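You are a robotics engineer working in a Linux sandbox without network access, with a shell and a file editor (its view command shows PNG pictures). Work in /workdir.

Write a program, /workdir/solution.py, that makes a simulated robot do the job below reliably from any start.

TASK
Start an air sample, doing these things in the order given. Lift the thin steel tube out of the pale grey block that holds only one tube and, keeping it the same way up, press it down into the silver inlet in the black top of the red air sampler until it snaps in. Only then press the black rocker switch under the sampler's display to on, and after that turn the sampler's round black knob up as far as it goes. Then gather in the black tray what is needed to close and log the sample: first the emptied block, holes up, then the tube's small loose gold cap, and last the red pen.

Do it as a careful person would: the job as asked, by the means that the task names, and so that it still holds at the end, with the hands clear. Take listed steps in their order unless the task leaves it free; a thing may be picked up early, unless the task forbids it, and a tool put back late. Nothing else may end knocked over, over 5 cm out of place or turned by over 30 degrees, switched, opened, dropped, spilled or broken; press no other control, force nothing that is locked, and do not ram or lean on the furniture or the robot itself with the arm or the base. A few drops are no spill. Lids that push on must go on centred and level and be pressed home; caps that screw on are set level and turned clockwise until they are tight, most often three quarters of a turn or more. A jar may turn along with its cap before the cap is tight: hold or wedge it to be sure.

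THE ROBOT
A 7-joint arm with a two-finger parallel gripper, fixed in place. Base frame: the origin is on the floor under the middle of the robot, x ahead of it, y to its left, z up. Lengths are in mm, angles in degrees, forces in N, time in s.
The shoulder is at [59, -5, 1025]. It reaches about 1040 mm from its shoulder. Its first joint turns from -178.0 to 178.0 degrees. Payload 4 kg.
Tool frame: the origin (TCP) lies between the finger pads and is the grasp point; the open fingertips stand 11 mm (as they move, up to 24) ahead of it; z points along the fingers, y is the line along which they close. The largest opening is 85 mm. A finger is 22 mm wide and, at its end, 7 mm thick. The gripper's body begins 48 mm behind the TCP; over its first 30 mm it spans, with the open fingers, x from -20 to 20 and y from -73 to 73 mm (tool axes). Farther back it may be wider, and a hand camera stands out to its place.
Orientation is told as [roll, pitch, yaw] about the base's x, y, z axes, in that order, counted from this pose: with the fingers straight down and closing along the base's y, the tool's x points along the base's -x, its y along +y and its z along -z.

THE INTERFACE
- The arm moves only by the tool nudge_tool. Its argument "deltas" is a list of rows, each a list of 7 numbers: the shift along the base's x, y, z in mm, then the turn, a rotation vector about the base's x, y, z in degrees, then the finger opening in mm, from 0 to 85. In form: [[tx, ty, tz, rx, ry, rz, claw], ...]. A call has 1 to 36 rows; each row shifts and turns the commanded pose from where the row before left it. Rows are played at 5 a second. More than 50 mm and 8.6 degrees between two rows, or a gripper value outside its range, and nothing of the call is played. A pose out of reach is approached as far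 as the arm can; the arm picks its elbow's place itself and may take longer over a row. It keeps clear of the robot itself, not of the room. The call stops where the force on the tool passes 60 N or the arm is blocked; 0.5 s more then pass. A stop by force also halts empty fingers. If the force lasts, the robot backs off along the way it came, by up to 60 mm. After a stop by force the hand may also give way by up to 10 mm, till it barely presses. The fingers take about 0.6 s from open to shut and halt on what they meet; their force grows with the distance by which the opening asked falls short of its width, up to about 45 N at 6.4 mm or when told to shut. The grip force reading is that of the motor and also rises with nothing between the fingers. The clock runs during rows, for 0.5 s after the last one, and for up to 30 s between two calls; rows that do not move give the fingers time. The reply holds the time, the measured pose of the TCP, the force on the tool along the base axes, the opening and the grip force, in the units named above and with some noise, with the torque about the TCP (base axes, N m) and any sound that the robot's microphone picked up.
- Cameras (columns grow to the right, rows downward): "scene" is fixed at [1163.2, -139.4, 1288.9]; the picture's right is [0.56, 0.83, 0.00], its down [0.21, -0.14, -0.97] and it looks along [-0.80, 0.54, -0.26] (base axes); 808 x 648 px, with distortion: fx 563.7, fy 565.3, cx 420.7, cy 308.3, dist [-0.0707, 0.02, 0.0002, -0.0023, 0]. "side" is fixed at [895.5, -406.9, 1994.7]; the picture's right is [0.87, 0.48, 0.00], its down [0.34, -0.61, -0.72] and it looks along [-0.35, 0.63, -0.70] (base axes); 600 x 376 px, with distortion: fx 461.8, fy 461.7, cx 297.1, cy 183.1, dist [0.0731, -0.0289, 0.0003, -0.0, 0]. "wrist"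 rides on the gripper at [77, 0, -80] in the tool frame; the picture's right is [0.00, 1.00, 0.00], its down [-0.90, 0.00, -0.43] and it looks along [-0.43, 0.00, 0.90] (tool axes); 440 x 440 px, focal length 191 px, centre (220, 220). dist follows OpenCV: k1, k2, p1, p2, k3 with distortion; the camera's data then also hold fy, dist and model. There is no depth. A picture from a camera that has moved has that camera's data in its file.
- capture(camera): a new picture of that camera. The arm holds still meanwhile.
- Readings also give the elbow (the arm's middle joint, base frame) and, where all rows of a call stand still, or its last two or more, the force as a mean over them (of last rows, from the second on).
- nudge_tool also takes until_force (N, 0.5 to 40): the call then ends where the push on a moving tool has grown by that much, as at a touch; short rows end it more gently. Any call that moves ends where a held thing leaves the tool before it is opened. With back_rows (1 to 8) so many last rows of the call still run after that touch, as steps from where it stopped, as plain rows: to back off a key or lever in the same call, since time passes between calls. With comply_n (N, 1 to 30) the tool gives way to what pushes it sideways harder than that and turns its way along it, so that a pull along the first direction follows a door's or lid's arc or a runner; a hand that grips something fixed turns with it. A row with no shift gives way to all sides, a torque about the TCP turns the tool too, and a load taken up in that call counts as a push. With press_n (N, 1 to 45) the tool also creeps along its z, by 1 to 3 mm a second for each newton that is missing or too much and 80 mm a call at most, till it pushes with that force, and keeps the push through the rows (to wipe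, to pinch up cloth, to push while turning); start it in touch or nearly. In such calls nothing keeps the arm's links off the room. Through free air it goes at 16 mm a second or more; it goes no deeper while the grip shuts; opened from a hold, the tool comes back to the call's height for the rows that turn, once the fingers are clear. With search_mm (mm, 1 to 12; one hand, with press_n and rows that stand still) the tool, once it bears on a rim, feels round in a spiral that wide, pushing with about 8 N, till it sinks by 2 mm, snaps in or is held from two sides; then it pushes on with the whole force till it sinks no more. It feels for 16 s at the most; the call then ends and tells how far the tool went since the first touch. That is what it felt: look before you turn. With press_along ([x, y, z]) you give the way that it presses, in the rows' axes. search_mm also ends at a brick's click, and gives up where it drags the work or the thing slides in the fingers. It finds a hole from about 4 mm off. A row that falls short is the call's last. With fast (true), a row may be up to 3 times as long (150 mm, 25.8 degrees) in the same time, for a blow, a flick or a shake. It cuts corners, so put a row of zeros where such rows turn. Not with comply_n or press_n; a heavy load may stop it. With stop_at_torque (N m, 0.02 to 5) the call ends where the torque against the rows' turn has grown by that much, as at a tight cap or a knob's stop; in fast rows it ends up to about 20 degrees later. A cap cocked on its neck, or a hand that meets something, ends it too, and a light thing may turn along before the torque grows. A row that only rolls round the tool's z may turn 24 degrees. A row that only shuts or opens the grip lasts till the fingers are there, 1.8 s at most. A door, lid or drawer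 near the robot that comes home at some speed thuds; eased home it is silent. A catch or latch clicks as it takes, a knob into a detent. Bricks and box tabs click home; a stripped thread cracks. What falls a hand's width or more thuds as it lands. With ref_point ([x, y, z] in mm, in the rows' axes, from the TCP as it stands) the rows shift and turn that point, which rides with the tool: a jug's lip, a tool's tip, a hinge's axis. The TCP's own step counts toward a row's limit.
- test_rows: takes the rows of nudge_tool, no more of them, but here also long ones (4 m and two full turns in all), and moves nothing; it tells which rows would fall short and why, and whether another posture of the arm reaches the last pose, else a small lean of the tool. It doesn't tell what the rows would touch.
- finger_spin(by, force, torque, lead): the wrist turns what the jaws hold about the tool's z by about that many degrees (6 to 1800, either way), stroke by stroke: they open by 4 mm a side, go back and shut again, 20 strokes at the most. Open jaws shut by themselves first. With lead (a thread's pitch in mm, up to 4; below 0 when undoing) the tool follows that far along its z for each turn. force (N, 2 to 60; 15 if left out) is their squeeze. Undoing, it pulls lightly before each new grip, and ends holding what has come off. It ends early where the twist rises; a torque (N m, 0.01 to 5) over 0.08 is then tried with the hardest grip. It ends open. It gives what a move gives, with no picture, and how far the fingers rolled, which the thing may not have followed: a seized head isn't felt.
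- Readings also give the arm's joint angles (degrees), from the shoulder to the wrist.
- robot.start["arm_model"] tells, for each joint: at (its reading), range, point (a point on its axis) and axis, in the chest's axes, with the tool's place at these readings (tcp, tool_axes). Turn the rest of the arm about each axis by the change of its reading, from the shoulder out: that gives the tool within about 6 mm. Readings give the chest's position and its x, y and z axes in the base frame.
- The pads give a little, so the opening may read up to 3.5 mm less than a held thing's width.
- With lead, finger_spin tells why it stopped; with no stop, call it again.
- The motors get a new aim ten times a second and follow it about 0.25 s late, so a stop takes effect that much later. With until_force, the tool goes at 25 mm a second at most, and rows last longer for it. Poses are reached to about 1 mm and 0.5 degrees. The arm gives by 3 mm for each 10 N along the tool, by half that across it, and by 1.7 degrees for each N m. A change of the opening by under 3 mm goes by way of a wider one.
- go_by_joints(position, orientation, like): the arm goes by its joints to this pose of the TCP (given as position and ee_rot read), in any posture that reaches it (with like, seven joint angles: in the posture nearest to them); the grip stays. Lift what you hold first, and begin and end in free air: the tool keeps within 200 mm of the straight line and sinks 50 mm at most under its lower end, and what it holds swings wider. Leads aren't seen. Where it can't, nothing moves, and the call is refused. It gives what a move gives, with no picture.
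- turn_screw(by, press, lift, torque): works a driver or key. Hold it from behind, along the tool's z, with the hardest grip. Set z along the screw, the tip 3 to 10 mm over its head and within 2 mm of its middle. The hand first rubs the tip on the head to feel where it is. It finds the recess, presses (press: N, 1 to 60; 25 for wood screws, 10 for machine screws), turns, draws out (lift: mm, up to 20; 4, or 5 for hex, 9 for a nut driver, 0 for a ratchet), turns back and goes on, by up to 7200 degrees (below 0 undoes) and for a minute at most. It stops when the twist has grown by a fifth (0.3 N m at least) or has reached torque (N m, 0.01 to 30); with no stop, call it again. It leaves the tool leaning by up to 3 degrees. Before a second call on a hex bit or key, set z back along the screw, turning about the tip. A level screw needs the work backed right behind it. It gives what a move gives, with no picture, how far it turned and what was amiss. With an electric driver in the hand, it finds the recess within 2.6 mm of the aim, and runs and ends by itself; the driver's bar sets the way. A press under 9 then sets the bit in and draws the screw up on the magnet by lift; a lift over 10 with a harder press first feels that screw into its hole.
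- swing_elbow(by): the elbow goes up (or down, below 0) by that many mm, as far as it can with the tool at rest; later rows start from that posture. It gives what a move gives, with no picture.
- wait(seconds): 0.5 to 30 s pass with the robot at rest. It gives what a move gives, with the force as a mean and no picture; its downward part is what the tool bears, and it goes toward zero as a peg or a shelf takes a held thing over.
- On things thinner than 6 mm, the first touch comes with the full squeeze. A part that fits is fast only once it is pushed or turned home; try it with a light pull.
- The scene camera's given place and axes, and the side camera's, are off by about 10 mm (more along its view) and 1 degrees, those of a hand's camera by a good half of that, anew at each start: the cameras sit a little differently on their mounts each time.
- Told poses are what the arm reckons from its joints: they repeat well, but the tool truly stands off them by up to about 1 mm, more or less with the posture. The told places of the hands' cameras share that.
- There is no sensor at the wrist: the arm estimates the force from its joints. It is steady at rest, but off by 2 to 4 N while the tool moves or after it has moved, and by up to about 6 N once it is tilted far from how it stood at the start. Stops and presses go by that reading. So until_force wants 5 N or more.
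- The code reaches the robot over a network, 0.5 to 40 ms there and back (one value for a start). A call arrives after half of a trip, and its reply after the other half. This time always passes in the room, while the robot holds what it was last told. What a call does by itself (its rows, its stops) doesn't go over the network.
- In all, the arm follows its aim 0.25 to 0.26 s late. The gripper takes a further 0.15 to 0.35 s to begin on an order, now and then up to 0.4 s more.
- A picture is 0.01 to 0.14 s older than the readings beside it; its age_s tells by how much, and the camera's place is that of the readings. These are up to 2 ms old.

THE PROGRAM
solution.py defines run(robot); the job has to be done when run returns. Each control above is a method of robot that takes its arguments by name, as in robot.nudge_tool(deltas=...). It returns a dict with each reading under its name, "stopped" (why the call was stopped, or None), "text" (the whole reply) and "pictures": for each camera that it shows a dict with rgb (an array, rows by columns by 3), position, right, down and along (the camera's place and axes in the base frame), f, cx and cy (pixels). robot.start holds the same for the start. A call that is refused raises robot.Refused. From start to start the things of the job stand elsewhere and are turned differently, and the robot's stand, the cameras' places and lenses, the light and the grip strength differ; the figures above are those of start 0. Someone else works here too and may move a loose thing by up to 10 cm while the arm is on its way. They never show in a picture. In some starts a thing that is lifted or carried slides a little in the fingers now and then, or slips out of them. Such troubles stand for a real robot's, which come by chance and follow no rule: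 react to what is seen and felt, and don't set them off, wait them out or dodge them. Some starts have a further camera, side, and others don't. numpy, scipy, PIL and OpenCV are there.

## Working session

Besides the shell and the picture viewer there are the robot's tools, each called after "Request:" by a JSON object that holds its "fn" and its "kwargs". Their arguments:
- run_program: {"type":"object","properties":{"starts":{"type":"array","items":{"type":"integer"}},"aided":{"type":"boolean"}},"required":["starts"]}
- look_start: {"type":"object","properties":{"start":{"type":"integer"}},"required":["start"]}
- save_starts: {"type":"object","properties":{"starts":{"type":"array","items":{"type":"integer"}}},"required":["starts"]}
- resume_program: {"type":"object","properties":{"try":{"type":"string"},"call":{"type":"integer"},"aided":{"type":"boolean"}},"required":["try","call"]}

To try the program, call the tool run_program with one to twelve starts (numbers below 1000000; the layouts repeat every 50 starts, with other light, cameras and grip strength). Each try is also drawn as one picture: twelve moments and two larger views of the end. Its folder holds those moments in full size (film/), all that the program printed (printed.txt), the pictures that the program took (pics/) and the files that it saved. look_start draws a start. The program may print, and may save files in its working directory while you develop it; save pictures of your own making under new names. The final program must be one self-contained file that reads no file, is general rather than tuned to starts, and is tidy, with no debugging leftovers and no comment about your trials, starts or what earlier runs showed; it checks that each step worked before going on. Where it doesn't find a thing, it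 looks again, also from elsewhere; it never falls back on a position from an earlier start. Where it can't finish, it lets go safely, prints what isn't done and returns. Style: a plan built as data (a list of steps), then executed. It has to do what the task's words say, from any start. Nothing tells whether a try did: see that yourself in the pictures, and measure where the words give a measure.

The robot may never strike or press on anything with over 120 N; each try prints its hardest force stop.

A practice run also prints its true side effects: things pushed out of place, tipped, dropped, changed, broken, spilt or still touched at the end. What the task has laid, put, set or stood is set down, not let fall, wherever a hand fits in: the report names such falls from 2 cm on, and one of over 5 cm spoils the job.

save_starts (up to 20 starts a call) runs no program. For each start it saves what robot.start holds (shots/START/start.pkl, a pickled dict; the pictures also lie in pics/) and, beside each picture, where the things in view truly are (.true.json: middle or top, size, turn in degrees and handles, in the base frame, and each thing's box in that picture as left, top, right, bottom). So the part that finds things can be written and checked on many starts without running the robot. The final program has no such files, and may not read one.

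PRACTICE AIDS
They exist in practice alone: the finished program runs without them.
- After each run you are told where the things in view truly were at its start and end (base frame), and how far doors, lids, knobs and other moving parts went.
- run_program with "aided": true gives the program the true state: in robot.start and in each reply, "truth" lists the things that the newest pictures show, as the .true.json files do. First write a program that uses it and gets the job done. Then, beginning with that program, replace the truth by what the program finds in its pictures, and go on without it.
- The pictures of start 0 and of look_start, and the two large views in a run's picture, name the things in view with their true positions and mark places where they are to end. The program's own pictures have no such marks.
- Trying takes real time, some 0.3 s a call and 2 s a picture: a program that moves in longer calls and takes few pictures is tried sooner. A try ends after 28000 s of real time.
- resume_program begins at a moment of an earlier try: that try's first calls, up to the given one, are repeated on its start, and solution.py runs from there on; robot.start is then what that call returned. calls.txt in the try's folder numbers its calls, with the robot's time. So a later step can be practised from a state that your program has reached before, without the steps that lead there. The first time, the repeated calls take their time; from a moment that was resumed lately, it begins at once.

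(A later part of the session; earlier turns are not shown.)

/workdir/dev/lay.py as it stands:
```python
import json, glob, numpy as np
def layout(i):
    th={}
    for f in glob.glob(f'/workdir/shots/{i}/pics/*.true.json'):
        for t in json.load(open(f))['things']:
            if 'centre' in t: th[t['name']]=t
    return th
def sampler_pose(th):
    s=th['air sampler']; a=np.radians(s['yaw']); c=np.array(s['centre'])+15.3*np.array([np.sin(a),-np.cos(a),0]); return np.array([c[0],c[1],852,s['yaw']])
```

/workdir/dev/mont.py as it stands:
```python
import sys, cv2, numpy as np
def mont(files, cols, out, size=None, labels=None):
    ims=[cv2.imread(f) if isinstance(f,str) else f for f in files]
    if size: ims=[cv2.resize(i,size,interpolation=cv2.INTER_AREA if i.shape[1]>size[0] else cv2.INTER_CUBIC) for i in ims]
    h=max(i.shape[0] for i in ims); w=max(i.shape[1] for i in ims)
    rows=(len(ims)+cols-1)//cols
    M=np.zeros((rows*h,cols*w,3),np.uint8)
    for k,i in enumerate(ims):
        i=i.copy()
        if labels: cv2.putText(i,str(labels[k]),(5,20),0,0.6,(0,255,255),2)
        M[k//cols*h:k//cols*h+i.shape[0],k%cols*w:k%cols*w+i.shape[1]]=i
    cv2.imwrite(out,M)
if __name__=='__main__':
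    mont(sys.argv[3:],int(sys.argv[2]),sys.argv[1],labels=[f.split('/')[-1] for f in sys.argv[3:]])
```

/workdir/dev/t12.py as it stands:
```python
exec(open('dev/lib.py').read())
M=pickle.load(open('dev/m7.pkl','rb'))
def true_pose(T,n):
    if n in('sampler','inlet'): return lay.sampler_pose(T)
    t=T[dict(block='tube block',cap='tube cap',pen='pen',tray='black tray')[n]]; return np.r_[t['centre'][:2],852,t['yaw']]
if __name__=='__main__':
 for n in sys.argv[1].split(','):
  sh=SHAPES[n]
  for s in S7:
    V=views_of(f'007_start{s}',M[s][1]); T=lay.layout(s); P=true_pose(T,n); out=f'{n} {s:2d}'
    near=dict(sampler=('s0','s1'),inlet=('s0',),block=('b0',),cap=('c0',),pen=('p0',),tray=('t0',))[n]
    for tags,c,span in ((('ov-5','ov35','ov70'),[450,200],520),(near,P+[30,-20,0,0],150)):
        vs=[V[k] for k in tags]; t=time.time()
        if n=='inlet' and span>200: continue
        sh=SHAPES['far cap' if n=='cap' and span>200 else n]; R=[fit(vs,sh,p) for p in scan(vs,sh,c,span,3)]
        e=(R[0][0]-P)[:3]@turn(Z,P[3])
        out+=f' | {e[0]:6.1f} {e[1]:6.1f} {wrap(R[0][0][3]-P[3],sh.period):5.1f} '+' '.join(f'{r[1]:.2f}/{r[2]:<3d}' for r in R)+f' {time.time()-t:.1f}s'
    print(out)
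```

```bash
cd /workdir && cat parts/40_room.py parts/50_arm.py
```

```text
# ---------------------------------------------------------------- keeping clear

SHOULDER = np.array([60.0, 0.0, 1025.0])
UPPER_ARM, FOREARM, HAND = 420.8, 314.3, 309.4
LEGS = (77, 197, 317)

# part: (the thing it belongs to, upright prisms as (x, y, half x, half y, corner radius, bottom, top) in its frame)
SOLIDS = {
    "stand": ("robot", [(60, 0, 60, 60, 60, 700, 1075), (-58, 160, 30, 30, 30, 700, 1500), (-13, 177, 55, 95, 20, 1495, 1570)]),
    "body": ("sampler", [(0, 0, 99.2, 70.5, 24, 98, 340)]),
    "knob": ("sampler", [(40, -78, 17, 9, 0, 157, 191)]),
    "rocker": ("sampler", [(-50, -76, 12, 8, 0, 154, 194)]),
    "legs": ("sampler", [(*heading(leg)[:2] * radius, 12, 12, 12, 82 - radius, 106 - radius) for leg in LEGS for radius in (90, 68, 46)]),
    "seated tube": ("sampler", [(0, 0, 6, 6, 6, 340, 441)]),
    "tube": ("block", [(-HOLE_PITCH, 0, 6, 6, 6, 6, 101)]),
    "block": ("block", [(0, 0, 65, 21, 0, 0, 30)]),
    "cap": ("cap", [(0, 0, 6.5, 6.5, 6.5, 0, 12)]),
    "pen": ("pen", [(21.6, 0, 71, 6, 0, 0, 10)]),
    "tray": ("tray", [(0, side * 90, 128, 3, 0, 0, 50) for side in (-1, 1)] + [(side * 125, 0, 3, 93, 0, 0, 50) for side in (-1, 1)]),
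}
# Above each height over the bench, how far from the robot the room is taken to be free; the last three hold only
# once the sampler has been found.
HEADROOM = [(0, 470), (380, 790), (0, 630), (70, 680), (110, 745)]
# How far to each side of the line from the robot to a thing the bench is taken to be free of other tall things.
ELBOW_ROOM = {"sampler": 300, "block": 260, "tray": 190, "cap": 160, "pen": 160}

# A piece of a planned path: tool poses, the fingers' opening, the least clearance, the parts that may be
# touched, and points (tool frame) of what is held.
Stretch = namedtuple("Stretch", "poses opening margin touching load", defaults=(2.0, (), ()))
TRANSIT = 18.0


def box_points(box, spacing):
    """Points along the twelve edges of a box."""
    lines = [np.linspace(low, high, int(abs(high - low) / spacing) + 2) for low, high in np.transpose(box)]
    points = np.array(list(itertools.product(*lines)))
    return points[(np.isclose(points, box[0]) | np.isclose(points, box[1])).sum(1) >= 2]


def box_of(name):
    x, y, half_x, half_y, _, bottom, top = SOLIDS[name][1][0]
    return np.array([[x - half_x, y - half_y, bottom], [x + half_x, y + half_y, top]])


@functools.lru_cache(maxsize=None)
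def hand_spheres(opening):
    """Spheres (x, y, z, radius) in the tool frame that stand for the hand, from the fingertips to the wrist."""
    boxes = [(box, spacing, 0) for box, spacing in zip(finger_boxes(opening), (9, 14, 18) * 2)] + [
        ([[-53, -16, -126], [-30, 16, -88]], 20, 3), ([[62, -15, -122], [97, 15, -78]], 20, 3),
        ([[30, -45, -170], [78, 45, -142]], 25, 3)]
    spheres = [[*point, radius] for box, spacing, radius in boxes for point in box_points(box, spacing)]
    return np.array(spheres + [[0, 0, z, 42] for z in range(-120, -290, -24)] + [[0, 0, -HAND, 64]])


def elbow_place(wrist, swivel):
    """Where the elbow is for a place of the wrist, swung by an angle from its highest place."""
    distance = np.linalg.norm(wrist - SHOULDER, axis=-1, keepdims=True)
    out = (wrist - SHOULDER) / distance
    along = (UPPER_ARM ** 2 - FOREARM ** 2 + distance ** 2) / (2 * distance)
    up = unit(Z - out * out[..., 2:])
    aside = up * np.cos(np.radians(swivel)) + np.cross(out, up) * np.sin(np.radians(swivel))
    return SHOULDER + out * along + aside * np.sqrt(np.maximum(UPPER_ARM ** 2 - along ** 2, 1))


def ease(tool):
    """How far within the arm's reach tool poses are: 0 at the limit, 1 with room to spare."""
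    wrist = tool.backed(HAND).at
    distance = np.linalg.norm(wrist - SHOULDER, axis=-1)
    straight = np.max([np.sum(unit(wrist - elbow_place(wrist, swivel)) * tool.axes[..., 2], -1) for swivel in (-35, 0, 35)], 0)
    bend = np.degrees(np.arccos(np.clip(straight, -1, 1)))
    return np.minimum(np.min([(726 - distance) / 80, (distance - 255) / 60, (113 - bend) / 25], 0), 1)


class Room:
    """The poses of the things as last seen, and the free space between them."""

    def __init__(self, things=(), absent=("seated tube",)):
        self.things, self.absent = dict(things, robot=np.zeros(4)), absent

    def free_space(self, points):
        """How deep points lie in the space near the robot, on the way to a thing of the job or high above the bench."""
        xs, ys, heights = np.moveaxis(points - at_height(SHOULDER, BENCH), -1, 0)
        radii = np.hypot(xs, ys)
        depths = [np.minimum(heights - height, radius - radii) for height, radius in HEADROOM[:5 if "sampler" in self.things else 2]]
        for name in self.things.keys() & ELBOW_ROOM:
            line = flat(self.things[name][:3] - SHOULDER)
            along = unit(line)
            reached = np.clip(xs * along[0] + ys * along[1], 0, line @ along - ELBOW_ROOM[name] / 5)
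            depths.append(ELBOW_ROOM[name] - np.hypot(xs - reached * along[0], ys - reached * along[1]))
        return np.minimum(np.max(depths, 0), heights)

    def clearance(self, points, radii, touching=()):
        """The least gap between spheres and the room, for each set of them."""
        gaps = self.free_space(points)
        for part, (owner, prisms) in SOLIDS.items():
            if owner not in self.things or part in touching or part in self.absent:
                continue
            inside = local(points, self.things[owner])
            reach = max(np.hypot(x, y) + np.hypot(half_x, half_y) for x, y, half_x, half_y, *_ in prisms) + 30 + radii
            near = (np.hypot(inside[..., 0], inside[..., 1]) < reach) & (inside[..., 2] < max(p[-1] for p in prisms) + 30 + radii)
            xs, ys, zs = inside[near].T
            for x, y, half_x, half_y, corner, bottom, top in prisms:
                dx, dy = np.abs(xs - x) - half_x + corner, np.abs(ys - y) - half_y + corner
                level = np.hypot(np.maximum(dx, 0), np.maximum(dy, 0)) + np.minimum(np.maximum(dx, dy), 0) - corner
                upright = np.maximum(bottom - zs, zs - top)
                gap = np.hypot(np.maximum(level, 0), np.maximum(upright, 0)) + np.minimum(np.maximum(level, upright), 0)
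                gaps[near] = np.minimum(gaps[near], gap)
        return (gaps - radii).min(-1)

    def hand_gaps(self, tool, stretch):
        spheres = hand_spheres(round(stretch.opening))
        if len(stretch.load):
            spheres = np.vstack([spheres, np.column_stack([stretch.load, np.zeros(len(stretch.load))])])
        return self.clearance(tool.carries(spheres[:, :3]), spheres[:, 3], stretch.touching)

    def admits(self, start, stretches):
        """A quick test of a path with the hand alone."""
        paths = []
        for stretch in stretches:
            paths.append(glide([start, *stretch.poses], 20, 8))
            start = stretch.poses[-1]
        return (all(ease(path).min() > 0 for path in paths)
                and all(roomy(self.hand_gaps(path, stretch), stretch.margin) for path, stretch in zip(paths, stretches)))


def roomy(gaps, margin):
    """Whether a path keeps its margin; it may begin and end closer to things, if it gets clear of them."""
    ramp = 1.5 * np.arange(len(gaps)) - 1
    wanted = np.min([np.full(len(gaps), margin), gaps[0] + ramp, max(gaps[-1], min(margin, 6) + 1) + ramp[::-1]], 0)
    return bool(np.all(gaps >= wanted))


# ---------------------------------------------------------------- the arm

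class Chain:
    """The arm's kinematics, to rehearse moves before they are made."""

    def __init__(self, start):
        model, chest = start["arm_model"], np.array(start["chest position"])
        self.rest, self.limits = np.array(model["at"]), np.array(model["range"]) + [3, -3]
        self.pivots, self.hinges = np.array(model["point"]) + chest, unit(model["axis"])
        self.tool = Tool(np.array(model["tcp"]) + chest, Rotation.from_matrix(np.transpose(model["tool_axes"])).as_matrix())
        self.cross = np.cross(np.eye(3), self.hinges[:, None])

    def forward(self, joints):
        """The tool's pose, and the joints' pivots and hinges, for one posture or a stack of them."""
        angles = np.radians(joints - self.rest)[..., None, None]
        steps = np.eye(3) + np.sin(angles) * self.cross + (1 - np.cos(angles)) * (self.cross @ self.cross)
        links = np.diff(np.vstack([self.pivots, self.tool.at]), axis=0)
        turned = np.stack(list(itertools.accumulate(np.moveaxis(steps, -3, 0), np.matmul)), -3)
        spans = (turned @ links[..., None])[..., 0]
        ends = self.pivots[0] + np.cumsum(spans, -2)
        return Tool(ends[..., -1, :], turned[..., -1, :, :] @ self.tool.axes), ends - spans, (turned @ self.hinges[..., None])[..., 0]

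    def follow(self, joints, path, rounds=2):
        """The postures along a stack of tool poses, with the least joint motion, or None where the arm can't follow."""
        postures = []
        for at, axes in zip(*path):
            before = joints
            for _ in range(rounds):
                tool, pivots, hinges = self.forward(joints)
                error = np.r_[(at - tool.at) / 1000, np.cross(tool.axes.T, axes.T).sum(0) / 2]
                jacobian = np.hstack([np.cross(hinges, tool.at - pivots) / 1000, hinges])
                joints = joints + np.degrees(jacobian @ np.linalg.solve(jacobian.T @ jacobian + 1e-5 * np.eye(6), error))
            beyond = np.maximum(self.limits[:, 0] - joints, joints - self.limits[:, 1])
            nearing = np.abs(joints - self.limits.mean(1)) > np.abs(before - self.limits.mean(1)) + 0.5
            if np.abs(error).max() > 0.004 or np.abs(joints - before).max() > 15 or np.any((beyond > 3) | (beyond > 0) & nearing):
                return None
            postures.append(joints)
        return np.array(postures)

    def postures(self, tool):
        """Postures that put the tool at a pose, those with a high elbow first."""
        def variants(axes):
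            first, middle, last = Rotation.from_matrix(axes).as_euler("ZYZ", degrees=True)
            return wrap(np.array([[first, middle, last], [first + 180, -middle, last + 180]]))

        wrist = tool.backed(HAND).at
        for swivel in (0, 20, -20, 40, -40):
            elbow = elbow_place(wrist, swivel)
            upper, fore = unit(elbow - SHOULDER), unit(wrist - elbow)
            hinge = unit(np.cross(upper, fore))
            shoulder = min(variants(np.column_stack([np.cross(hinge, upper), hinge, upper])), key=lambda angles: abs(angles[2]))
            wrists = variants(np.array([np.cross(hinge, fore), hinge, fore]) @ tool.axes @ turn(Z, 180))
            for angles in sorted(wrists, key=lambda angles: abs(angles[0]) + abs(angles[2])):
                guess = np.r_[shoulder * [1, 1, -1], np.degrees(np.arccos(upper @ fore)), angles * [-1, 1, -1]]
                found = self.follow(guess, Tool(tool.at[None], tool.axes[None]), 4)
                if found is not None and self.allows(found[0]):
                    yield found[0]

    def allows(self, joints):
        return np.all((joints > self.limits[:, 0]) & (joints < self.limits[:, 1]))

    def gaps(self, room, postures, stretch):
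        """The clearance of the hand and of the links in each posture."""
        tool, pivots, _ = self.forward(postures)
        shares = np.linspace(0.45, 2, 12)[:, None]
        shoulder, elbow, wrist = (pivots[:, None, joint] for joint in (1, 3, 5))
        links = shoulder + np.minimum(shares, 1) * (elbow - shoulder) + np.maximum(shares - 1, 0) * (wrist - elbow)
        return np.minimum(room.hand_gaps(tool, stretch), room.clearance(links, 55.0))

    def rehearse(self, room, joints, stretches):
        """The posture at the end of a path, or None if the arm can't follow it or comes too close to something."""
        for stretch in stretches:
            postures = self.follow(joints, glide([self.forward(joints)[0], *stretch.poses], 14, 4))
            if postures is None or not roomy(self.gaps(room, postures, stretch), stretch.margin):
                return None
            joints = postures[-1]
        return joints

    def route(self, room, start, goal, opening, random):
        """Postures through which the joints can go straight from one posture to another, or None."""
        stretch = Stretch((), opening)

        def clear(a, b):
            return roomy(self.gaps(room, np.linspace(a, b, int(np.abs((b - a) * [3, 3, 2, 2, 1, 1, 0.5]).max() / 4) + 2), stretch), TRANSIT)

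        if clear(start, goal):
            return [goal]
        trees = [[[start]], [[goal]]]
        for side in [0, 1] * 70:
            branch = trees[side][random.integers(len(trees[side])) * random.integers(2)]
            via = branch[-1] + random.normal([0, -18, 0, -5, 0, 0, 0], [12, 12, 8, 15, 15, 20, 10])
            if not (self.allows(via) and self.gaps(room, via[None], stretch)[0] > TRANSIT and clear(branch[-1], via)):
                continue
            trees[side].append(branch + [via])
            for other in trees[1 - side][:-4:-1]:
                if clear(via, other[-1]):
                    whole = branch + [via] + other[::-1]
                    return (whole[::-1] if side else whole)[1:]
        return None


class Arm:
    """The robot's arm, with the pose that it was last told and its last readings."""

    def __init__(self, robot, room):
        self.robot, self.room, self.chain = robot, room, Chain(robot.start)
        self.random = np.random.default_rng(0)
        self.opening, self.sounds = 85.0, []
        self.note(robot.start)
        self.told = self.tool

    def note(self, reply):
        self.tool = Tool(np.array(reply["position"], float),
                         Rotation.from_euler("xyz", reply["ee_rot"], degrees=True).as_matrix() @ FINGERS_DOWN)
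        self.joints, self.width, self.stopped = np.array(reply["joint angles"], float), reply["width"], reply["stopped"]
        self.sounds += [line for line in reply["text"].splitlines() if line.startswith("heard")]

    def heard(self, sound):
        return any(sound in line for line in self.sounds)

    def rows(self, poses, step, angle):
        path = glide([self.told, *poses], step, angle)
        shifts, spins = np.diff(path.at, axis=0), twist(path.axes[:-1], path.axes[1:])
        return np.column_stack([shifts, spins, np.full(len(shifts), self.opening)]).tolist()

    def move(self, *poses, step=35, angle=7, **limits):
        """Move through poses. With a limit on force or torque, tell whether that ended the move."""
        rows = self.rows(poses, step, angle)
        for first in range(0, len(rows), 36):
            self.note(self.robot.nudge_tool(deltas=rows[first:first + 36], **limits))
            if self.stopped:
                break
        short = np.linalg.norm(self.tool.at - poses[-1].at) > 10 or np.linalg.norm(twist(self.tool.axes, poses[-1].axes)) > 6
        self.told = self.tool if self.stopped or short else poses[-1]
        if limits and self.stopped and "as was asked" in self.stopped:
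            return True
        if self.stopped or short:
            raise Trouble(self.stopped or "the arm fell short of its goal")
        return False

    def grip(self, opening):
        """Open or shut the fingers, and return the width at which they halt."""
        self.opening = float(opening)
        self.note(self.robot.nudge_tool(deltas=[[0, 0, 0, 0, 0, 0, self.opening]] * 2))
        if self.stopped:
            self.told = self.tool
        return self.width

    def can(self, stretches, joints=None):
        return self.chain.rehearse(self.room, self.joints if joints is None else joints, stretches) is not None

    def in_reach(self, poses):
        rows = self.rows(poses, 1000, 60)
        return len(rows) > 36 or "fall short" not in self.robot.test_rows(deltas=rows)["text"]

    def swing(self, route):
        """Go by the joints through postures, in pieces so short that the way between them is known."""
        for goal in route:
            pieces = int(np.abs(goal - self.joints)[:6].max() / 30) + 1
            for joints in np.linspace(self.joints, goal, pieces + 1)[1:]:
                tool = self.chain.forward(joints)[0]
                angles = Rotation.from_matrix(tool.axes @ FINGERS_DOWN).as_euler("xyz", degrees=True)
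                try:
                    self.note(self.robot.go_by_joints(position=tool.at.tolist(), orientation=angles.tolist(), like=joints.tolist()))
                except self.robot.Refused:
                    return False
                self.told = self.tool if self.stopped else tool
                if self.stopped:
                    raise Trouble(self.stopped)
                if np.abs(self.joints - joints).max() > 20:
                    return False
        return True

    def postures_for(self, room, start, stretches):
        """Postures with the tool at a pose, from which the arm can follow a path."""
        there = Stretch((), stretches[0].opening if stretches else self.opening)
        if room.admits(start, stretches) and room.hand_gaps(start, there) > 8:
            for joints in self.chain.postures(start):
                if self.chain.gaps(room, joints[None], there)[0] > 8 and self.chain.rehearse(room, joints, stretches) is not None:
                    yield joints

    def go(self, start, stretches=()):
        """Take the empty hand to a pose, in a posture from which it can follow a path. Tell whether it got there."""
        transit = Stretch([start], self.opening, TRANSIT)
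        if self.room.admits(start, stretches) and self.can([transit, *stretches]) and self.in_reach([start]):
            self.move(start)
            if self.can(stretches):
                return True
        for joints in itertools.islice(self.postures_for(self.room, start, stretches), 3):
            route = self.chain.route(self.room, self.joints, joints, self.opening, self.random)
            if route and self.swing(route) and self.can(stretches):
                return True
        return False
```

```bash
cd /workdir && cat parts/60_ways.py
```

```text
# ---------------------------------------------------------------- ways to handle the things
#
# A way is a start pose and the stretches that follow it, worked out from the things' poses and a few choices.
# The lists of choices hold the easiest first.

Way = namedtuple("Way", "start stretches")
TUBE_GRIP = 64.0
TRAY_FLOOR = 2.0

# spot: where the thing is gripped; height: of the fingertips above its underside; period: of its symmetry;
# slots: its possible places in the tray, as (x, y, yaw).
Item = namedtuple("Item", "spot width opening height period slots")
ITEMS = {
    "block": Item(0 * X, 42, 62, 8.0, 180, [(0, 32, 0), (0, -32, 0), (58, 0, 90), (-58, 0, 90)]),
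    "cap": Item(0 * X, 11, 36, 2.5, 60, [(x, 0, yaw) for x in (90, -90, 45, -45) for yaw in (30, 0)]),
    "pen": Item(14 * X, 10, 32, 2.0, 180, [(0, y, 0) for y in (38, -38, 55, -55)] + [(x, 0, 90) for x in (15, -15, 60, -60)]),
}


def ranked(cost, *options):
    return sorted(itertools.product(*options), key=lambda choice: cost(*choice))


def outward(point):
    return bearing(point[:3] - SHOULDER)


def stepped_back(tool, back, up):
    return tool.shifted(Z * up - unit(flat(tool.axes[:, 2])) * back)


def fingertips_at(point, azimuth, tilt, opening):
    """The tool with the lowest edge of its fingertips at a point."""
    axes = aim(azimuth, tilt)
    return Tool(point + axes @ [11, 0, -fingertip(opening)], axes)


def pinch(azimuth, tilt, width, height):
    """The tool gripping a low thing that stands at the origin, with its fingertips at a height."""
    return fingertips_at(Z * height + heading(azimuth) * (19 * np.sin(np.radians(tilt)) ** 2 - 11), azimuth, tilt, width)


def on_face(tool, control, sampler):
    """A tool pose given over a control as if the sampler's face were level, in the base frame."""
    return Tool(FACE @ tool.at + control, FACE @ tool.axes).placed(sampler)


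def tube_way(things, tilt, at_block, at_inlet, pull):
    """Grip the tube from the side, carry it upright to two lookouts by the inlet, and seat it."""
    foot, inlet = place(TUBE_FOOT, things["block"]), place(INLET, things["sampler"])
    grasp = Tool(foot + Z * TUBE_GRIP, aim(outward(foot) + at_block, tilt)).backed(6)
    seat = Tool(inlet + Z * TUBE_GRIP, aim(outward(inlet) + at_inlet, tilt)).backed(6)
    load = (np.linspace(foot, foot + Z * 95, 6) - grasp.at) @ grasp.axes
    side = seat.axes[:, 1] * np.sign(seat.axes[:, 1] @ (foot - inlet))
    lookouts = [stepped_back(seat, 70, 35).shifted(side * offset) for offset in (45, -45)]
    rise = [Tool(at_height(grasp.at - heading(outward(foot)) * pull, z), grasp.axes) for z in (grasp.at[2] + 80, lookouts[0].at[2])]
    return Way(stepped_back(grasp, 100, 30), [
        Stretch([grasp], 40, 2, ["tube"]),
        Stretch([grasp.shifted(Z * 45)], 6, 2, ["tube"]),
        Stretch([*rise, lookouts[0]], 6, TRANSIT, ["tube"], load),
        Stretch(lookouts[1:], 6, TRANSIT, ["tube"]),
        Stretch([seat.shifted(Z * 30), seat], 6, 2, ["tube"]),
        Stretch([stepped_back(seat, 100, 25)], 40, 2, ["tube", "seated tube"])])


TUBE_CHOICES = ranked(lambda tilt, at_block, at_inlet, pull: 2 * abs(tilt - 72) + abs(at_block) + abs(at_inlet) + pull / 4,
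                      (70, 80, 60, 50), (0, 20, -20, 40, -40, 60, -60), (0, 20, -20), (0, 80))


def rocker_way(things, azimuth, tilt, room):
    """Push the upper end of the rocker in with the shut fingertips."""
    def at_depth(height):
        edge = Y * (7 + 7 * abs(np.cos(np.radians(azimuth))))
        return on_face(fingertips_at(edge + Z * height, azimuth, tilt, 0), ROCKER, things["sampler"])

    return Way(at_depth(24 + room / 2).backed(30 + room / 2), [
        Stretch([at_depth(24)], 0, 4), Stretch([at_depth(9)], 0, 4, ["rocker"]), Stretch([at_depth(24)], 0, 4, ["rocker"])])


ROCKER_CHOICES = ranked(lambda azimuth, tilt, room: abs(azimuth + 90) / 3 + abs(tilt - 30) - room / 4,
                        range(-195, 16, 15), (15, 30, 45, 55, 63, 70, 75), (80, 10))


def knob_grip(things, azimuth, tilt):
    return on_face(pinch(azimuth, tilt, KNOB_WIDTH, 4.5 + tilt / 22), KNOB, things["sampler"])


def knob_way(things, azimuth, tilt, stroke, room):
    """Reach round the knob and go through one clockwise stroke."""
    arc = [knob_grip(things, azimuth - angle, tilt) for angle in np.linspace(0, stroke, stroke // 5 + 1)]
    out = heading(things["sampler"][3] - 90) * (10 + room / 2)
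    return Way(arc[0].backed(45 + room / 4).shifted(out), [Stretch([arc[0].backed(30), arc[0]], 48, 2, ["knob"]), Stretch(arc, 48, 2, ["knob"])])


KNOB_CHOICES = ranked(lambda azimuth, tilt, stroke, room: tilt / 3 - stroke - room / 4,
                      range(-180, 180, 12), (0, 20, 40, 55, 65, 72, 78, 84), (95, 64, 38, 24), (80, 0))


def leg_way(things, swing, leg, tilt, aside):
    """Grip a leg of the sampler and swing it round, so that the sampler turns on its two other feet."""
    sampler = things["sampler"]
    out = heading(sampler[3] + leg)
    grasp = fingertips_at(at_height(sampler, BENCH + 12) + out * 76, bearing(-out) + aside, tilt, 12)
    arc = [grasp.turned(Z, angle, sampler[:3] - out * 17) for angle in np.linspace(0, swing, 7)]
    own = ["body", "legs", "knob", "rocker", "seated tube"]
    return Way(grasp.backed(100), [
        Stretch([grasp], 45, 2, ["legs"]), Stretch(arc, 45, 4, own), Stretch([arc[-1].backed(100)], 45, 4, own)])


def leg_choices(things, swing):
    def cost(part, leg, tilt, aside):
        off_line = wrap(things["sampler"][3] + leg + part / 2 + 180 - outward(things["sampler"]))
        return 3 * abs(swing - part) + abs(off_line) / 2 + abs(tilt - 55) + abs(aside)

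    return ranked(cost, [swing, swing * 0.65, swing * 0.35], LEGS, (55, 60, 65, 50), (0, 8, -8))


def in_slot(tray, name, slot, end):
    yaw = tray[3] + slot[2] + end
    return np.r_[place([*slot[:2], TRAY_FLOOR], tray) - heading(yaw) * box_of(name)[:, 0].mean(), yaw]


def lies_in(tray, name, pose):
    return np.all(np.abs(local(place(corners_of(box_of(name)), pose), tray)[:, :2]) < [128, 93])


def gather_way(things, name, side, tilt, lean, slot, end, pull):
    """Grip a thing from above, carry it low over the bench and set it down in the tray."""
    item, pose, tray = ITEMS[name], things[name], things["tray"]
    held = pinch(side, tilt, item.width, item.height).shifted(item.spot)
    grasp = held.turned(heading(side), lean, Z * 15).shifted(Z * 0.4 * abs(lean)).placed(pose)
    release = held.placed(in_slot(tray, name, slot, end))
    load = (box_points(box_of(name), 12) - held.at) @ held.axes
    lifted, hover = grasp.shifted(Z * (72 + abs(lean) / 2)), release.shifted(Z * 72)
    via = lifted.shifted((0.3 - pull / 700) * (hover.at - lifted.at) - heading(outward(pose)) * pull)
    loose = item.width + 14
    return Way(grasp.backed(105), [
        Stretch([grasp], item.opening, 1.5 - item.height * 0.1),
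        Stretch([lifted], item.width, 1, [name]),
        Stretch([via, hover], item.width, 12, [name], load),
        Stretch([release], loose, 3, [name], load + Z @ held.axes * 2),
        Stretch([release.backed(110)], loose, 3, [name])])


def gather_choices(things, name):
    """The choices for a thing, by how little the hand leans and turns."""
    item, tray = ITEMS[name], things["tray"]

    def cost(_, side, tilt, lean, slot, end, pull):
        first, last = things[name][3] + side, tray[3] + slot[2] + end + side
        turning = abs(wrap(first - outward(things[name]))) + abs(wrap(last - outward(tray))) + abs(wrap(last - first))
        return turning / 8 + tilt + 4 * abs(lean) + pull / 4 + 2 * item.slots.index(slot)

    sides = range(0, 360, item.period)
    leans = (0, 12, -12, 22, -22) if name == "block" else (0,)
    return ranked(cost, [name], sides, (0, 18, 36, 50), leans, item.slots, sides, (0, 70, 140, 210))


def survey_poses(stations):
    return [Tool(at_height(SHOULDER + heading(azimuth) * radius, z), aim(azimuth, tilt)) for azimuth, radius, z, tilt in stations]


SURVEYS = [survey_poses([(-5, 330, 1280, 32), (35, 330, 1280, 32), (70, 330, 1280, 32),
                         (75, 420, 1280, 58), (40, 420, 1280, 58), (5, 420, 1280, 58)]),
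           survey_poses([(-40, 400, 1200, 40), (-5, 400, 1130, 45), (25, 400, 1130, 45), (55, 400, 1130, 45),
                         (85, 430, 1200, 55), (105, 430, 1280, 50)])]


def lookouts(name, pose):
    """Tool poses from which the surroundings of a thing show, from different sides."""
    if name == "sampler":
        height, stations = 200, [(35, 65, 300), (-35, 65, 300), (15, 50, 330), (-15, 50, 330), (50, 70, 260), (-50, 70, 260)]
    else:
        height, stations = 0, [(25, 35, 230), (-25, 35, 230), (0, 15, 200), (50, 45, 200), (-50, 45, 200), (0, 50, 280)]
    return [Tool(pose[:3] + Z * height, aim(outward(pose) + aside, tilt)).backed(distance) for aside, tilt, distance in stations]
```

```bash
cd /workdir && cat parts/70_job.py; cat dev/devtail.py
```

```text
# ---------------------------------------------------------------- the job

BENCH_MIDDLE, BENCH_SPAN = np.array([400.0, 220.0]), 680
# Where the tube is tried, in mm along and across the fingers, until it snaps in.
INLET_TRIES = [(0, 0), (3.5, 0), (-3.5, 0), (2, 3.3), (2, -3.3), (-2, 3.3), (-2, -3.3), (7, 0), (-7, 0), (10.5, 0), (-10.5, 0)]


class Job:
    """The steps of the job. Each one checks its own result and raises Trouble if that is not as it should be."""

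    def __init__(self, robot):
        self.robot, self.room = robot, Room()
        self.things, self.arm = self.room.things, Arm(robot, self.room)
        self.mount = None
        self.way_back = []
        self.swung = 0.0

    # Seeing

    def look(self, load=()):
        self.arm.note(self.robot.wait(seconds=0.5))
        picture = self.robot.capture(camera="wrist")["pictures"]["wrist"]
        return View(picture, self.arm.width, np.zeros(6) if self.mount is None else self.mount, load)

    def record(self, name, pose):
        """Note where a thing has been seen, if it has."""
        if pose is not None:
            if name in ITEMS and "tray" in self.things and lies_in(self.things["tray"], name, pose):
                pose = pose + [0, 0, TRAY_FLOOR, 0]
            self.things[name] = pose
        return pose is not None

    def survey(self, names):
        """Look over the whole bench for things, and from further places for those that do not show."""
        views = []
        for poses in SURVEYS:
            views += [self.look() for pose in poses if self.arm.go(pose)]
            if len(views) > 2:
                self.mount = calibrate(views) if self.mount is None else self.mount
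                names = [name for name in names if not self.record(name, spot(views, name, BENCH_MIDDLE, BENCH_SPAN))]
            if not names:
                return
        raise Trouble("not found: " + ", ".join(names))

    def search(self, name):
        """Find a thing anew: round the place where it was, else anywhere on the bench."""
        views, last = [], self.things[name]
        for pose in lookouts(name, last):
            if self.arm.go(pose):
                views.append(self.look())
                if len(views) > 1 and self.record(name, spot(views, name, last, 160)):
                    return
        self.survey([name])

    def shows(self, view, name, span):
        """Whether a close view shows a thing within span of where it should be; its pose is then renewed."""
        pose = spot([view], name, self.things[name], span)
        if pose is None and name == "cap":
            pose = spot([view], "glaring cap", self.things[name], span)
        if pose is None or np.linalg.norm(flat(pose[:3] - self.things[name][:3])) > 1.5 * span:
            return False
        if name != "sampler" and name != "pen":
            pose[3] = self.things[name][3] + wrap(pose[3] - self.things[name][3], SHAPES[name].period)
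        return self.record(name, pose)

    def confirm(self, name):
        """Look whether a thing is still where it was. If not, find it again, so that the step can start anew."""
        view, last = self.look(), self.things[name]
        if name == "sampler":
            pose, share, matched = fit([view], SHAPES["face"], last, level_known=False)
            there = share > 0.7 and matched > 15 and np.abs(pose - last).max() < 8 and self.record(name, pose)
        else:
            there = self.shows(view, name, 12) and abs(wrap(self.things[name][3] - last[3])) < 31
        if not there:
            self.search(name)
            raise Trouble(f"the {name} is not where it was")
        return view

    # Handling

    def approach(self, way_of, choices):
        """Go to the start of the first way that is open, and return its choice."""
        for choice in choices:
            way = way_of(self.things, *choice)
            if self.arm.go(*way):
                self.arm.grip(way.stretches[0].opening)
                return choice
        raise Trouble("no way is open to the arm")

    def stretches(self, way_of, choice):
        """The poses of each stretch of a way, for the things as they have just been seen."""
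        stretches = way_of(self.things, *choice).stretches
        if not self.arm.can(stretches):
            raise Trouble("the way is no longer open")
        return [stretch.poses for stretch in stretches]

    def reach_in(self, poses):
        if self.arm.move(*poses, step=5, until_force=9):
            raise Trouble("the fingers met something")

    def seize(self, width, opening=0):
        if abs(self.arm.grip(opening) - width) > 4.5:
            raise Trouble(f"the fingers halted at {self.arm.width:.0f} mm, not at {width:.0f}")

    def carry(self, *poses, step=25):
        """Move what the hand holds, noting the way back."""
        self.way_back[:0] = [*poses[-2::-1], self.arm.told]
        self.arm.move(*poses, step=step)
        if self.arm.width < 2:
            raise Trouble("the load slipped out")

    def set_down(self, pose):
        """Lower what the hand holds until it rests, and let go of it."""
        if not self.arm.move(pose.shifted(-Z * 20), step=2.5, until_force=6):
            raise Trouble("the load found nothing to rest on")
        self.way_back = []
        self.arm.grip(self.arm.width + 14)

    def let_go(self):
        """Put back what the hand holds, open it and draw it away."""
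        arm, way_back, self.way_back = self.arm, self.way_back, []
        if way_back and arm.width > 2:
            arm.move(*way_back[:-1], way_back[-1].shifted(Z * 35), step=25)
            self.set_down(way_back[-1])
        elif arm.opening < arm.width - 1:
            arm.grip(min(arm.width + 20, 85))
        for away in (arm.told.backed(70), arm.told.backed(30), arm.told.shifted(Z * 60)):
            if self.room.hand_gaps(arm.told, Stretch((), arm.opening)) < TRANSIT and arm.can([Stretch([away], arm.opening, 0)]):
                arm.move(away, step=12)

    def workable(self, swing):
        """Whether rocker and knob would be within reach with the sampler turned by an angle."""
        room = Room(dict(self.things, sampler=self.things["sampler"] + [0, 0, 0, swing]), self.room.absent)
        needs = [(rocker_way, [choice for choice in ROCKER_CHOICES if choice[2] == 10]),
                 (knob_way, [choice for choice in KNOB_CHOICES if choice[2:] == (38, 0)])]
        return all(any(True for choice in choices for _ in self.arm.postures_for(room, *way_of(room.things, *choice)))
                   for way_of, choices in needs)

    def swing_sampler(self, swing):
        """Turn the sampler on the bench by one of its legs, by an angle or a part of it."""
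        before = self.things["sampler"]
        choice = self.approach(leg_way, leg_choices(self.things, swing))
        grasp, arc, leave = self.stretches(leg_way, choice)
        self.reach_in(grasp)
        self.seize(13)
        self.arm.move(*arc, step=3, angle=1.6)
        self.arm.grip(45)
        self.things["sampler"] = before + [0, 0, 0, choice[0]]
        self.arm.move(*leave, step=12)
        self.search("sampler")
        self.swung += wrap(self.things["sampler"][3] - before[3])

    # The steps

    def find_things(self):
        tool = self.arm.told
        if self.mount is None:
            self.arm.move(Tool(at_height(SHOULDER + heading(outward(tool.at)) * 310, 1140), tool.axes))
        self.survey([name for name in ("sampler", "tray", *ITEMS) if name not in self.things])
        self.arm.grip(40)

    def seat_tube(self):
        arm = self.arm
        choice = self.approach(tube_way, TUBE_CHOICES)
        if tube_contrast([self.confirm("block")], place(TUBE_FOOT, self.things["block"])) < 0.15:
            self.search("block")
            raise Trouble("the tube does not show in the block")
        grasp, lift, carry, aside, _, _ = self.stretches(tube_way, choice)
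        self.reach_in(grasp)
        self.look()
        self.seize(6)
        self.carry(*lift, step=8)
        self.carry(*carry)
        views = [self.look()]
        self.carry(*aside)
        inlet = spot([*views, self.look()], "inlet", self.things["sampler"], 14, level_known=False)
        if inlet is None:
            self.let_go()
            self.search("sampler")
            raise Trouble("the inlet is not where it was")
        self.things["sampler"] = np.r_[inlet[:3], self.things["sampler"][3]]
        (above, seat), leave = (stretch.poses for stretch in tube_way(self.things, *choice).stretches[-2:])
        self.carry(above)
        arm.sounds.clear()
        for along, across in INLET_TRIES:
            offset = unit(flat(seat.axes[:, 2])) * along + seat.axes[:, 1] * across
            arm.move(Tool(at_height(seat.at + offset, arm.told.at[2]), seat.axes))
            arm.move(seat.shifted(offset - Z * 12), step=1.5, until_force=7)
            if arm.heard("snap"):
                break
            arm.move(arm.told.shifted(Z * 12))
        else:
            raise Trouble("the tube did not snap in")
        self.way_back, self.room.absent = [], ["tube"]
        arm.grip(40)
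        arm.move(*leave, step=15)
        if arm.heard("pop") or tube_contrast([self.look()], place(INLET, self.things["sampler"])) < 0.15:
            raise Trouble("the tube does not stand in the inlet")

    def expose_controls(self):
        for _ in range(5):
            swing = next((swing for swing in sorted(range(-96, 97, 12), key=abs) if self.workable(swing)), None)
            if swing == 0:
                return
            if swing is not None:
                self.swing_sampler(swing + 14 * np.sign(swing))
        raise Trouble("the sampler's controls are out of reach")

    def switch_on(self):
        choice = self.approach(rocker_way, ROCKER_CHOICES)
        self.confirm("sampler")
        (near,), (pressed,), _ = self.stretches(rocker_way, choice)
        start = self.arm.told
        self.reach_in([near])
        self.arm.sounds.clear()
        for depth in (0, 1.5, 3, 4.5):
            if self.arm.move(pressed.shifted(unit(pressed.at - near.at) * depth), step=1.5, until_force=9) or self.arm.heard("click"):
                break
        self.arm.move(near, start, step=12)
        if not self.arm.heard("click"):
            raise Trouble("the switch did not click")

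    def turn_knob(self):
        arm = self.arm
        choice = self.approach(knob_way, KNOB_CHOICES)
        self.confirm("sampler")
        start, (azimuth, tilt, stroke, _) = arm.told, choice
        way_in, _ = self.stretches(knob_way, choice)
        self.reach_in(way_in)
        expected = None
        for _ in range(14):
            pointer = pointer_angle(self.look(), self.things["sampler"])
            print("pointer", pointer, expected)
            if pointer is None:
                raise Trouble("the knob's pointer does not show")
            if expected is not None and KNOB_TRAVEL - 8 < pointer < expected - 5:
                return arm.move(*way_in[-2::-1], start, step=12)
            angle = min(stroke, max(KNOB_TRAVEL - pointer, 0) + 12)
            arc = [knob_grip(self.things, azimuth - part, tilt) for part in np.linspace(0, angle, int(angle / 5) + 2)]
            self.seize(KNOB_WIDTH, KNOB_WIDTH - 3)
            arm.move(*arc[1:], angle=5.1)
            arm.grip(48)
            arm.move(*arc[-2::-1], angle=5.1)
            expected = pointer + angle
        raise Trouble("the knob did not reach its stop")

    def restore_sampler(self):
        for _ in range(5):
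            if abs(self.swung) < 12:
                return
            self.swing_sampler(-self.swung - 4 * np.sign(self.swung))
        raise Trouble("the sampler is still turned")

    def gather(self, name):
        arm = self.arm
        choice = self.approach(gather_way, gather_choices(self.things, name))
        self.confirm(name)
        grasp, lift, carry, release, leave = self.stretches(gather_way, choice)
        self.reach_in(grasp)
        self.look()
        self.seize(ITEMS[name].width)
        self.carry(*lift, step=12)
        self.carry(*carry)
        load = gather_way(self.things, *choice).stretches[2].load
        print("tray", fit([self.look(load)], SHAPES["tray"], self.things["tray"])[1:])
        arm.move(release[0].shifted(Z * 25), step=5, until_force=8)
        self.set_down(release[0])
        arm.move(*leave, step=15)
        self.things[name] = in_slot(self.things["tray"], name, *choice[4:6])
        if not self.shows(self.look(), name, 25):
            self.search(name)
        if not lies_in(self.things["tray"], name, self.things[name]):
            raise Trouble(f"the {name} is not in the tray")

    def withdraw(self):
        if not any(self.arm.go(pose) for pose in SURVEYS[0][:3]):
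            raise Trouble("no way is open to the arm")


Step = namedtuple("Step", "title action arguments", defaults=[()])
ATTEMPTS = 5
PLAN = [
    Step("find the things", Job.find_things),
    Step("press the tube into the inlet", Job.seat_tube),
    Step("bring the sampler's controls within reach", Job.expose_controls),
    Step("press the switch to on", Job.switch_on),
    Step("turn the knob up", Job.turn_knob),
    Step("turn the sampler back as it stood", Job.restore_sampler),
    Step("put the block in the tray", Job.gather, ["block"]),
    Step("put the cap in the tray", Job.gather, ["cap"]),
    Step("put the pen in the tray", Job.gather, ["pen"]),
    Step("take the hand clear", Job.withdraw),
]


def perform(job, step):
    """Do a step, letting go and starting it anew after any trouble. Tell whether it got done."""
    for _ in range(ATTEMPTS):
        try:
            step.action(job, *step.arguments)
            return True
        except (Trouble, job.robot.Refused) as trouble:
            print(f"{step.title}: {trouble}")
        try:
            job.let_go()
        except (Trouble, job.robot.Refused) as trouble:
            print(f"letting go: {trouble}")
    return False


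def run(robot):
    job = Job(robot)
    for number, step in enumerate(PLAN):
        if not perform(job, step):
            print("Not done: " + "; ".join(left.title for left in PLAN[number:]))
            return
    print("The job is done.")


# ---- development only
import pickle, time as _time, traceback
_run = run
class _Recorder:
    def __init__(s, robot):
        s.r = robot; s.start = robot.start; s.Refused = robot.Refused; s.calls = []; s.f = open('trace.txt', 'w'); s.pics = 0
    def __getattr__(s, name):
        def call(**k):
            try: rep = getattr(s.r, name)(**k)
            except s.Refused as e:
                s.calls.append((name, k, str(e))); s.f.write(f'{len(s.calls)} {name} REFUSED {e}\n'); raise
            s.calls.append((name, k, dict(rep)))
            if name == 'capture': s.f.write(f'{len(s.calls)} picture {s.pics}\n'); s.pics += 1
            elif name == 'test_rows':
                if 'fall short' in rep['text']: s.f.write(f'{len(s.calls)} test_rows {rep["text"][:200]!r}\n')
            elif name != 'wait':
                h = [l for l in rep['text'].splitlines() if l.startswith('heard')]
                s.f.write(f'{len(s.calls)} {name[:5]} {len(k.get("deltas", []))} t={rep["t"]} p={rep["position"]} F={rep["ft_force"]} T={rep["torque"]} w={rep["width"]} q={np.round(rep["joint angles"]).astype(int).tolist()} {h or ""} {(rep["stopped"] or "")[:110]}\n')
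            return rep
        return call
def run(robot):
    rec = _Recorder(robot)
    global print, perform
    _print, _perform, _approach = print, perform, Job.approach
    def print(*a): rec.f.write('>>> ' + ' '.join(map(str, a)) + '\n'); _print(*a)
    def perform(job, step):
        rec.f.write(f'== {step.title}\n'); ok = _perform(job, step)
        rec.f.write('   ' + ' '.join(f'{k}={np.round(v, 1).tolist()}' for k, v in job.things.items() if k != 'robot') + '\n'); return ok
    def approach(job, way_of, choices):
        c = _approach(job, way_of, choices); rec.f.write(f'-- {way_of.__name__} {c}\n'); return c
    Job.approach = approach
    try: _run(rec)
    except Exception: print(traceback.format_exc()[-900:])
    finally:
        rec.f.close(); pickle.dump((dict(rec.start), rec.calls), open('calls.pkl', 'wb')); print, perform, Job.approach = _print, _perform, _approach
```

```bash
cd /workdir && ls runs runs/010_start0 runs/010_start0/pics | head -120; cat dev/lib.py dev/mock.py; grep -n "put the pen" -A40 runs/010_start0/trace.txt | cut -c1-220
```

```text
runs:
003_start0
004_start0
005_start0
006_start25
007_start1
007_start10
007_start12
007_start18
007_start22
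007_start25
007_start3
007_start32
007_start34
007_start38
007_start4
007_start8
008_start25
009_start0
010_start0

runs/010_start0:
calls.pkl
calls.txt
film
film.png
pics
printed.txt
solution.py
trace.txt

runs/010_start0/pics:
000_scene.json
000_scene.png
000_side.json
000_side.png
000_wrist.json
000_wrist.png
006_wrist.json
006_wrist.png
010_wrist.json
010_wrist.png
016_wrist.json
016_wrist.png
024_wrist.json
024_wrist.png
028_wrist.json
028_wrist.png
033_wrist.json
033_wrist.png
043_wrist.json
043_wrist.png
047_wrist.json
047_wrist.png
053_wrist.json
053_wrist.png
056_wrist.json
056_wrist.png
065_wrist.json
065_wrist.png
071_wrist.json
071_wrist.png
090_wrist.json
090_wrist.png
094_wrist.json
094_wrist.png
102_wrist.json
102_wrist.png
109_wrist.json
109_wrist.png
126_wrist.json
126_wrist.png
130_wrist.json
130_wrist.png
135_wrist.json
135_wrist.png
142_wrist.json
142_wrist.png
148_wrist.json
148_wrist.png
151_wrist.json
151_wrist.png
157_wrist.json
157_wrist.png
163_wrist.json
163_wrist.png
169_wrist.json
169_wrist.png
172_wrist.json
172_wrist.png
180_wrist.json
180_wrist.png
184_wrist.json
184_wrist.png
190_wrist.json
190_wrist.png
import glob, pickle, sys, time
for f in sorted(glob.glob('/workdir/parts/[0-9]*.py')): exec(compile(open(f).read(),f,'exec'))
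sys.path.insert(0,'/workdir/dev')
from mont import mont
import lay
np.set_printoptions(precision=2,suppress=True,linewidth=170)
def load(run): return pickle.load(open('/workdir/runs/'+run+'/log.pkl','rb'))
def views_of(run,mount=np.zeros(6)):
    return {t:View(r['pictures'][c],r['arm']['width'],mount) for t,c,r in load(run) if c=='wrist'}
def tri(obs):
    A=np.zeros((3,3)); b=np.zeros(3)
    for v,uv in obs:
        d=v.rays(np.array(uv,float)); Q=np.eye(3)-np.outer(d,d); A+=Q; b+=Q@v.eye
    P=np.linalg.solve(A,b); return P,[np.round(v.project(P)-uv,1) for v,uv in obs]
def bgr(v,g=0.75,s=1): 
    im=np.ascontiguousarray((255*(v.colour[...,::-1]/255)**g).astype(np.uint8))
    return im if s==1 else cv2.resize(im,None,fx=s,fy=s,interpolation=cv2.INTER_CUBIC)
def dots(im,uv,c=(0,255,0),s=1,r=1):
    for p in np.reshape(uv,(-1,2)):
        if np.abs(p).max()<5000: cv2.circle(im,(int((p[0]*s-.5)*8),int((p[1]*s-.5)*8)),int(r*8),c,-1,cv2.LINE_AA,3)
S7=[1,3,4,8,10,12,18,22,25,32,34,38]
exec(open('/workdir/dev/t12.py').read().split('if __name__')[0])
class Mock:
    """kinematic stand-in for the robot"""
    class Refused(Exception): pass
    def __init__(s,i):
        s.start=pickle.load(open(f'/workdir/shots/{i}/start.pkl','rb')); s.ch=Chain(s.start); s.q=np.array(s.start['joint angles'],float); s.log=[]
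    def rep(s):
        t=s.ch.forward(s.q)[0]
        return {'position':t.at,'ee_rot':Rotation.from_matrix(t.axes@FINGERS_DOWN).as_euler('xyz',degrees=True),'joint angles':s.q,'width':85,'stopped':None,'text':''}
    def nudge_tool(s,deltas,**k):
        for r in deltas:
            t=s.ch.forward(s.q)[0]; n=Tool(t.at+r[:3],turn(np.array(r[3:6]),1)@t.axes)
            p=s.ch.follow(s.q,glide([t,n],14,4),3)
            if p is None: break
            s.q=p[-1]
        return s.rep()
    def test_rows(s,deltas): return {'text':''}
    def go_by_joints(s,position,orientation,like): s.q=np.array(like); s.log.append('J'); return s.rep()
def world(i):
    T=lay.layout(i); th={n:true_pose(T,n) for n in ('sampler','block','cap','pen','tray')}
    th['pen'][:3]-=heading(th['pen'][3])*21.6
    th['tube']=np.r_[place(TUBE_FOOT,th['block']),0]; th['inlet']=th['sampler'].copy()
    return th
def setup(i):
    r=Mock(i); room=Room(world(i)); arm=Arm(r,room); r.q=next(arm.chain.postures(Tool(np.array([460,50,1280.]),aim(5,58)))); arm.note(r.rep()); arm.told=arm.tool
    return r,room,arm
def first(arm,way_of,choices,run=True):
    t=time.time(); arm.robot.log.clear()
    for k,c in enumerate(choices):
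        w=way_of(arm.room.things,*c); arm.opening=w.stretches[0].opening
        if arm.go(*w):
            for st in w.stretches: arm.move(*st.poses)
            return w,f'{k}:{c} {"".join(arm.robot.log)} {time.time()-t:.1f}s'.replace(', ',',')
    return None,f'NONE {time.time()-t:.0f}s'
def why(room,way):
    start=way.start; out=[f'start e{ease(start):.2f} g{room.hand_gaps(start,way.stretches[0]._replace(touching=())):.1f}']
    for st in way.stretches:
        p=glide([start,*st.poses],20,8); start=st.poses[-1]; g=room.hand_gaps(p,st); k=g.argmin(); t=Tool(p.at[k],p.axes[k])
        parts=[n for n in SOLIDS if n not in st.touching and room.hand_gaps(t,st._replace(touching=[*st.touching,n]))>g[k]+.01]
        out.append(f'e{ease(p).min():.2f} g{g.min():.1f}{parts}{"" if roomy(g,st.margin) else "!"}')
    return ' | '.join(out)
133:== put the pen in the tray
134-138 nudge 11 t=241.5 p=[360.0, 317.4, 983.7] F=[1.5, -1.2, 0.9] T=[-0.04, 0.24, 0.01] w=26.8 q=[44, 21, -4, 93, 2, 66, 3]  
135-139 nudge 2 t=242.8 p=[359.9, 317.5, 983.8] F=[1.7, -0.3, 0.9] T=[-0.23, 0.31, 0.01] w=32.0 q=[44, 21, -4, 93, 2, 66, 3]  
136--- gather_way ('pen', 0, 0, 0, (0, -38, 0), 0, 0)
137-141 picture 24
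138-142 nudge 22 t=248.9 p=[360.0, 316.1, 877.1] F=[1.3, -1.0, 1.3] T=[0.13, 0.08, -0.01] w=32.0 q=[44, 28, -4, 103, 2, 48, 2]  
139-144 picture 25
140-145 nudge 2 t=251.3 p=[360.0, 316.1, 877.6] F=[1.4, -1.5, 0.9] T=[0.1, 0.15, 0.03] w=0.0 q=[44, 28, -4, 103, 2, 48, 2]  
141:>>> put the pen in the tray: the fingers halted at 0 mm, not at 10
142-146 nudge 6 t=253.1 p=[360.0, 315.2, 948.0] F=[1.2, -0.1, -1.5] T=[-0.22, 0.25, -0.16] w=0.0 q=[44, 23, -3, 97, 1, 60, 3]  
143-148 nudge 2 t=254.2 p=[360.2, 315.6, 983.4] F=[0.1, -0.2, 0.6] T=[-0.08, 0.07, -0.19] w=0.0 q=[44, 20, -3, 93, 1, 66, 3]  
144-149 nudge 2 t=255.5 p=[360.3, 315.7, 983.3] F=[0.2, -0.4, 0.2] T=[-0.04, 0.13, -0.19] w=32.0 q=[44, 20, -3, 93, 1, 66, 3]  
145--- gather_way ('pen', 0, 0, 0, (0, -38, 0), 0, 0)
146-151 picture 26
147-152 go_by 0 t=259.5 p=[329.9, 226.8, 1015.4] F=[0.7, -0.7, -0.6] T=[-0.11, 0.23, 0.03] w=32.0 q=[22, 4, -3, 111, -19, 61, 46]  
148-153 go_by 0 t=262.4 p=[308.4, 179.0, 1040.9] F=[1.7, 0.2, 0.2] T=[-0.2, 0.21, 0.01] w=32.0 q=[4, -12, 1, 129, -40, 56, 89]  
149-155 picture 27
150-156 go_by 0 t=267.2 p=[227.4, 173.9, 993.5] F=[3.2, 0.1, 1.6] T=[-0.1, 0.55, 0.08] w=32.0 q=[31, -12, 0, 129, -14, 56, 30]  
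151-157 go_by 0 t=270.9 p=[225.6, 175.1, 992.9] F=[2.7, -2.6, 0.0] T=[0.12, 0.29, 0.17] w=32.0 q=[58, -12, -2, 129, 13, 56, -28]  
152-158 go_by 0 t=274.6 p=[226.7, 256.1, 1040.9] F=[2.1, -1.4, 0.2] T=[-0.08, 0.15, 0.02] w=32.0 q=[85, -12, -3, 129, 39, 55, -87]  
153-160 picture 28
154:>>> put the pen in the tray: the pen is not where it was
155:>>> put the pen in the tray: no way is open to the arm
156:>>> put the pen in the tray: no way is open to the arm
157:>>> put the pen in the tray: no way is open to the arm
158-   sampler=[535.6, 651.8, 853.1, 338.8] tray=[588.1, 211.4, 852.0, 124.4] block=[563.7, 192.2, 854.0, 304.4] cap=[539.1, 285.1, 854.0, 420.9] pen=[419.4, 272.8, 852.0, 39.3]
159:>>> Not done: put the pen in the tray; take the hand clear
```

```bash
cd /workdir && cat dev/mont.py | head -30; python3 -c "
import cv2,numpy as np
ims=[cv2.imread(f'runs/010_start0/pics/{n}_wrist.png') for n in ('163','169','172','180')]
cv2.imwrite('dev/a.png',np.hstack(ims))
"; cat runs/010_start0/printed.txt | tail -30
```

```text
import sys, cv2, numpy as np
def mont(files, cols, out, size=None, labels=None):
    ims=[cv2.imread(f) if isinstance(f,str) else f for f in files]
    if size: ims=[cv2.resize(i,size,interpolation=cv2.INTER_AREA if i.shape[1]>size[0] else cv2.INTER_CUBIC) for i in ims]
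    h=max(i.shape[0] for i in ims); w=max(i.shape[1] for i in ims)
    rows=(len(ims)+cols-1)//cols
    M=np.zeros((rows*h,cols*w,3),np.uint8)
    for k,i in enumerate(ims):
        i=i.copy()
        if labels: cv2.putText(i,str(labels[k]),(5,20),0,0.6,(0,255,255),2)
        M[k//cols*h:k//cols*h+i.shape[0],k%cols*w:k%cols*w+i.shape[1]]=i
    cv2.imwrite(out,M)
if __name__=='__main__':
    mont(sys.argv[3:],int(sys.argv[2]),sys.argv[1],labels=[f.split('/')[-1] for f in sys.argv[3:]])
pointer -0.9673951129306886 None
pointer 94.17513600617107 94.03260488706931
pointer 179.95155242027255 189.17513600617107
tray (np.float64(0.8636363636363636), np.int64(19))
tray (np.float64(0.6923076923076923), np.int64(9))
put the pen in the tray: the fingers halted at 0 mm, not at 10
put the pen in the tray: the pen is not where it was
put the pen in the tray: no way is open to the arm
put the pen in the tray: no way is open to the arm
put the pen in the tray: no way is open to the arm
Not done: put the pen in the tray; take the hand clear
```

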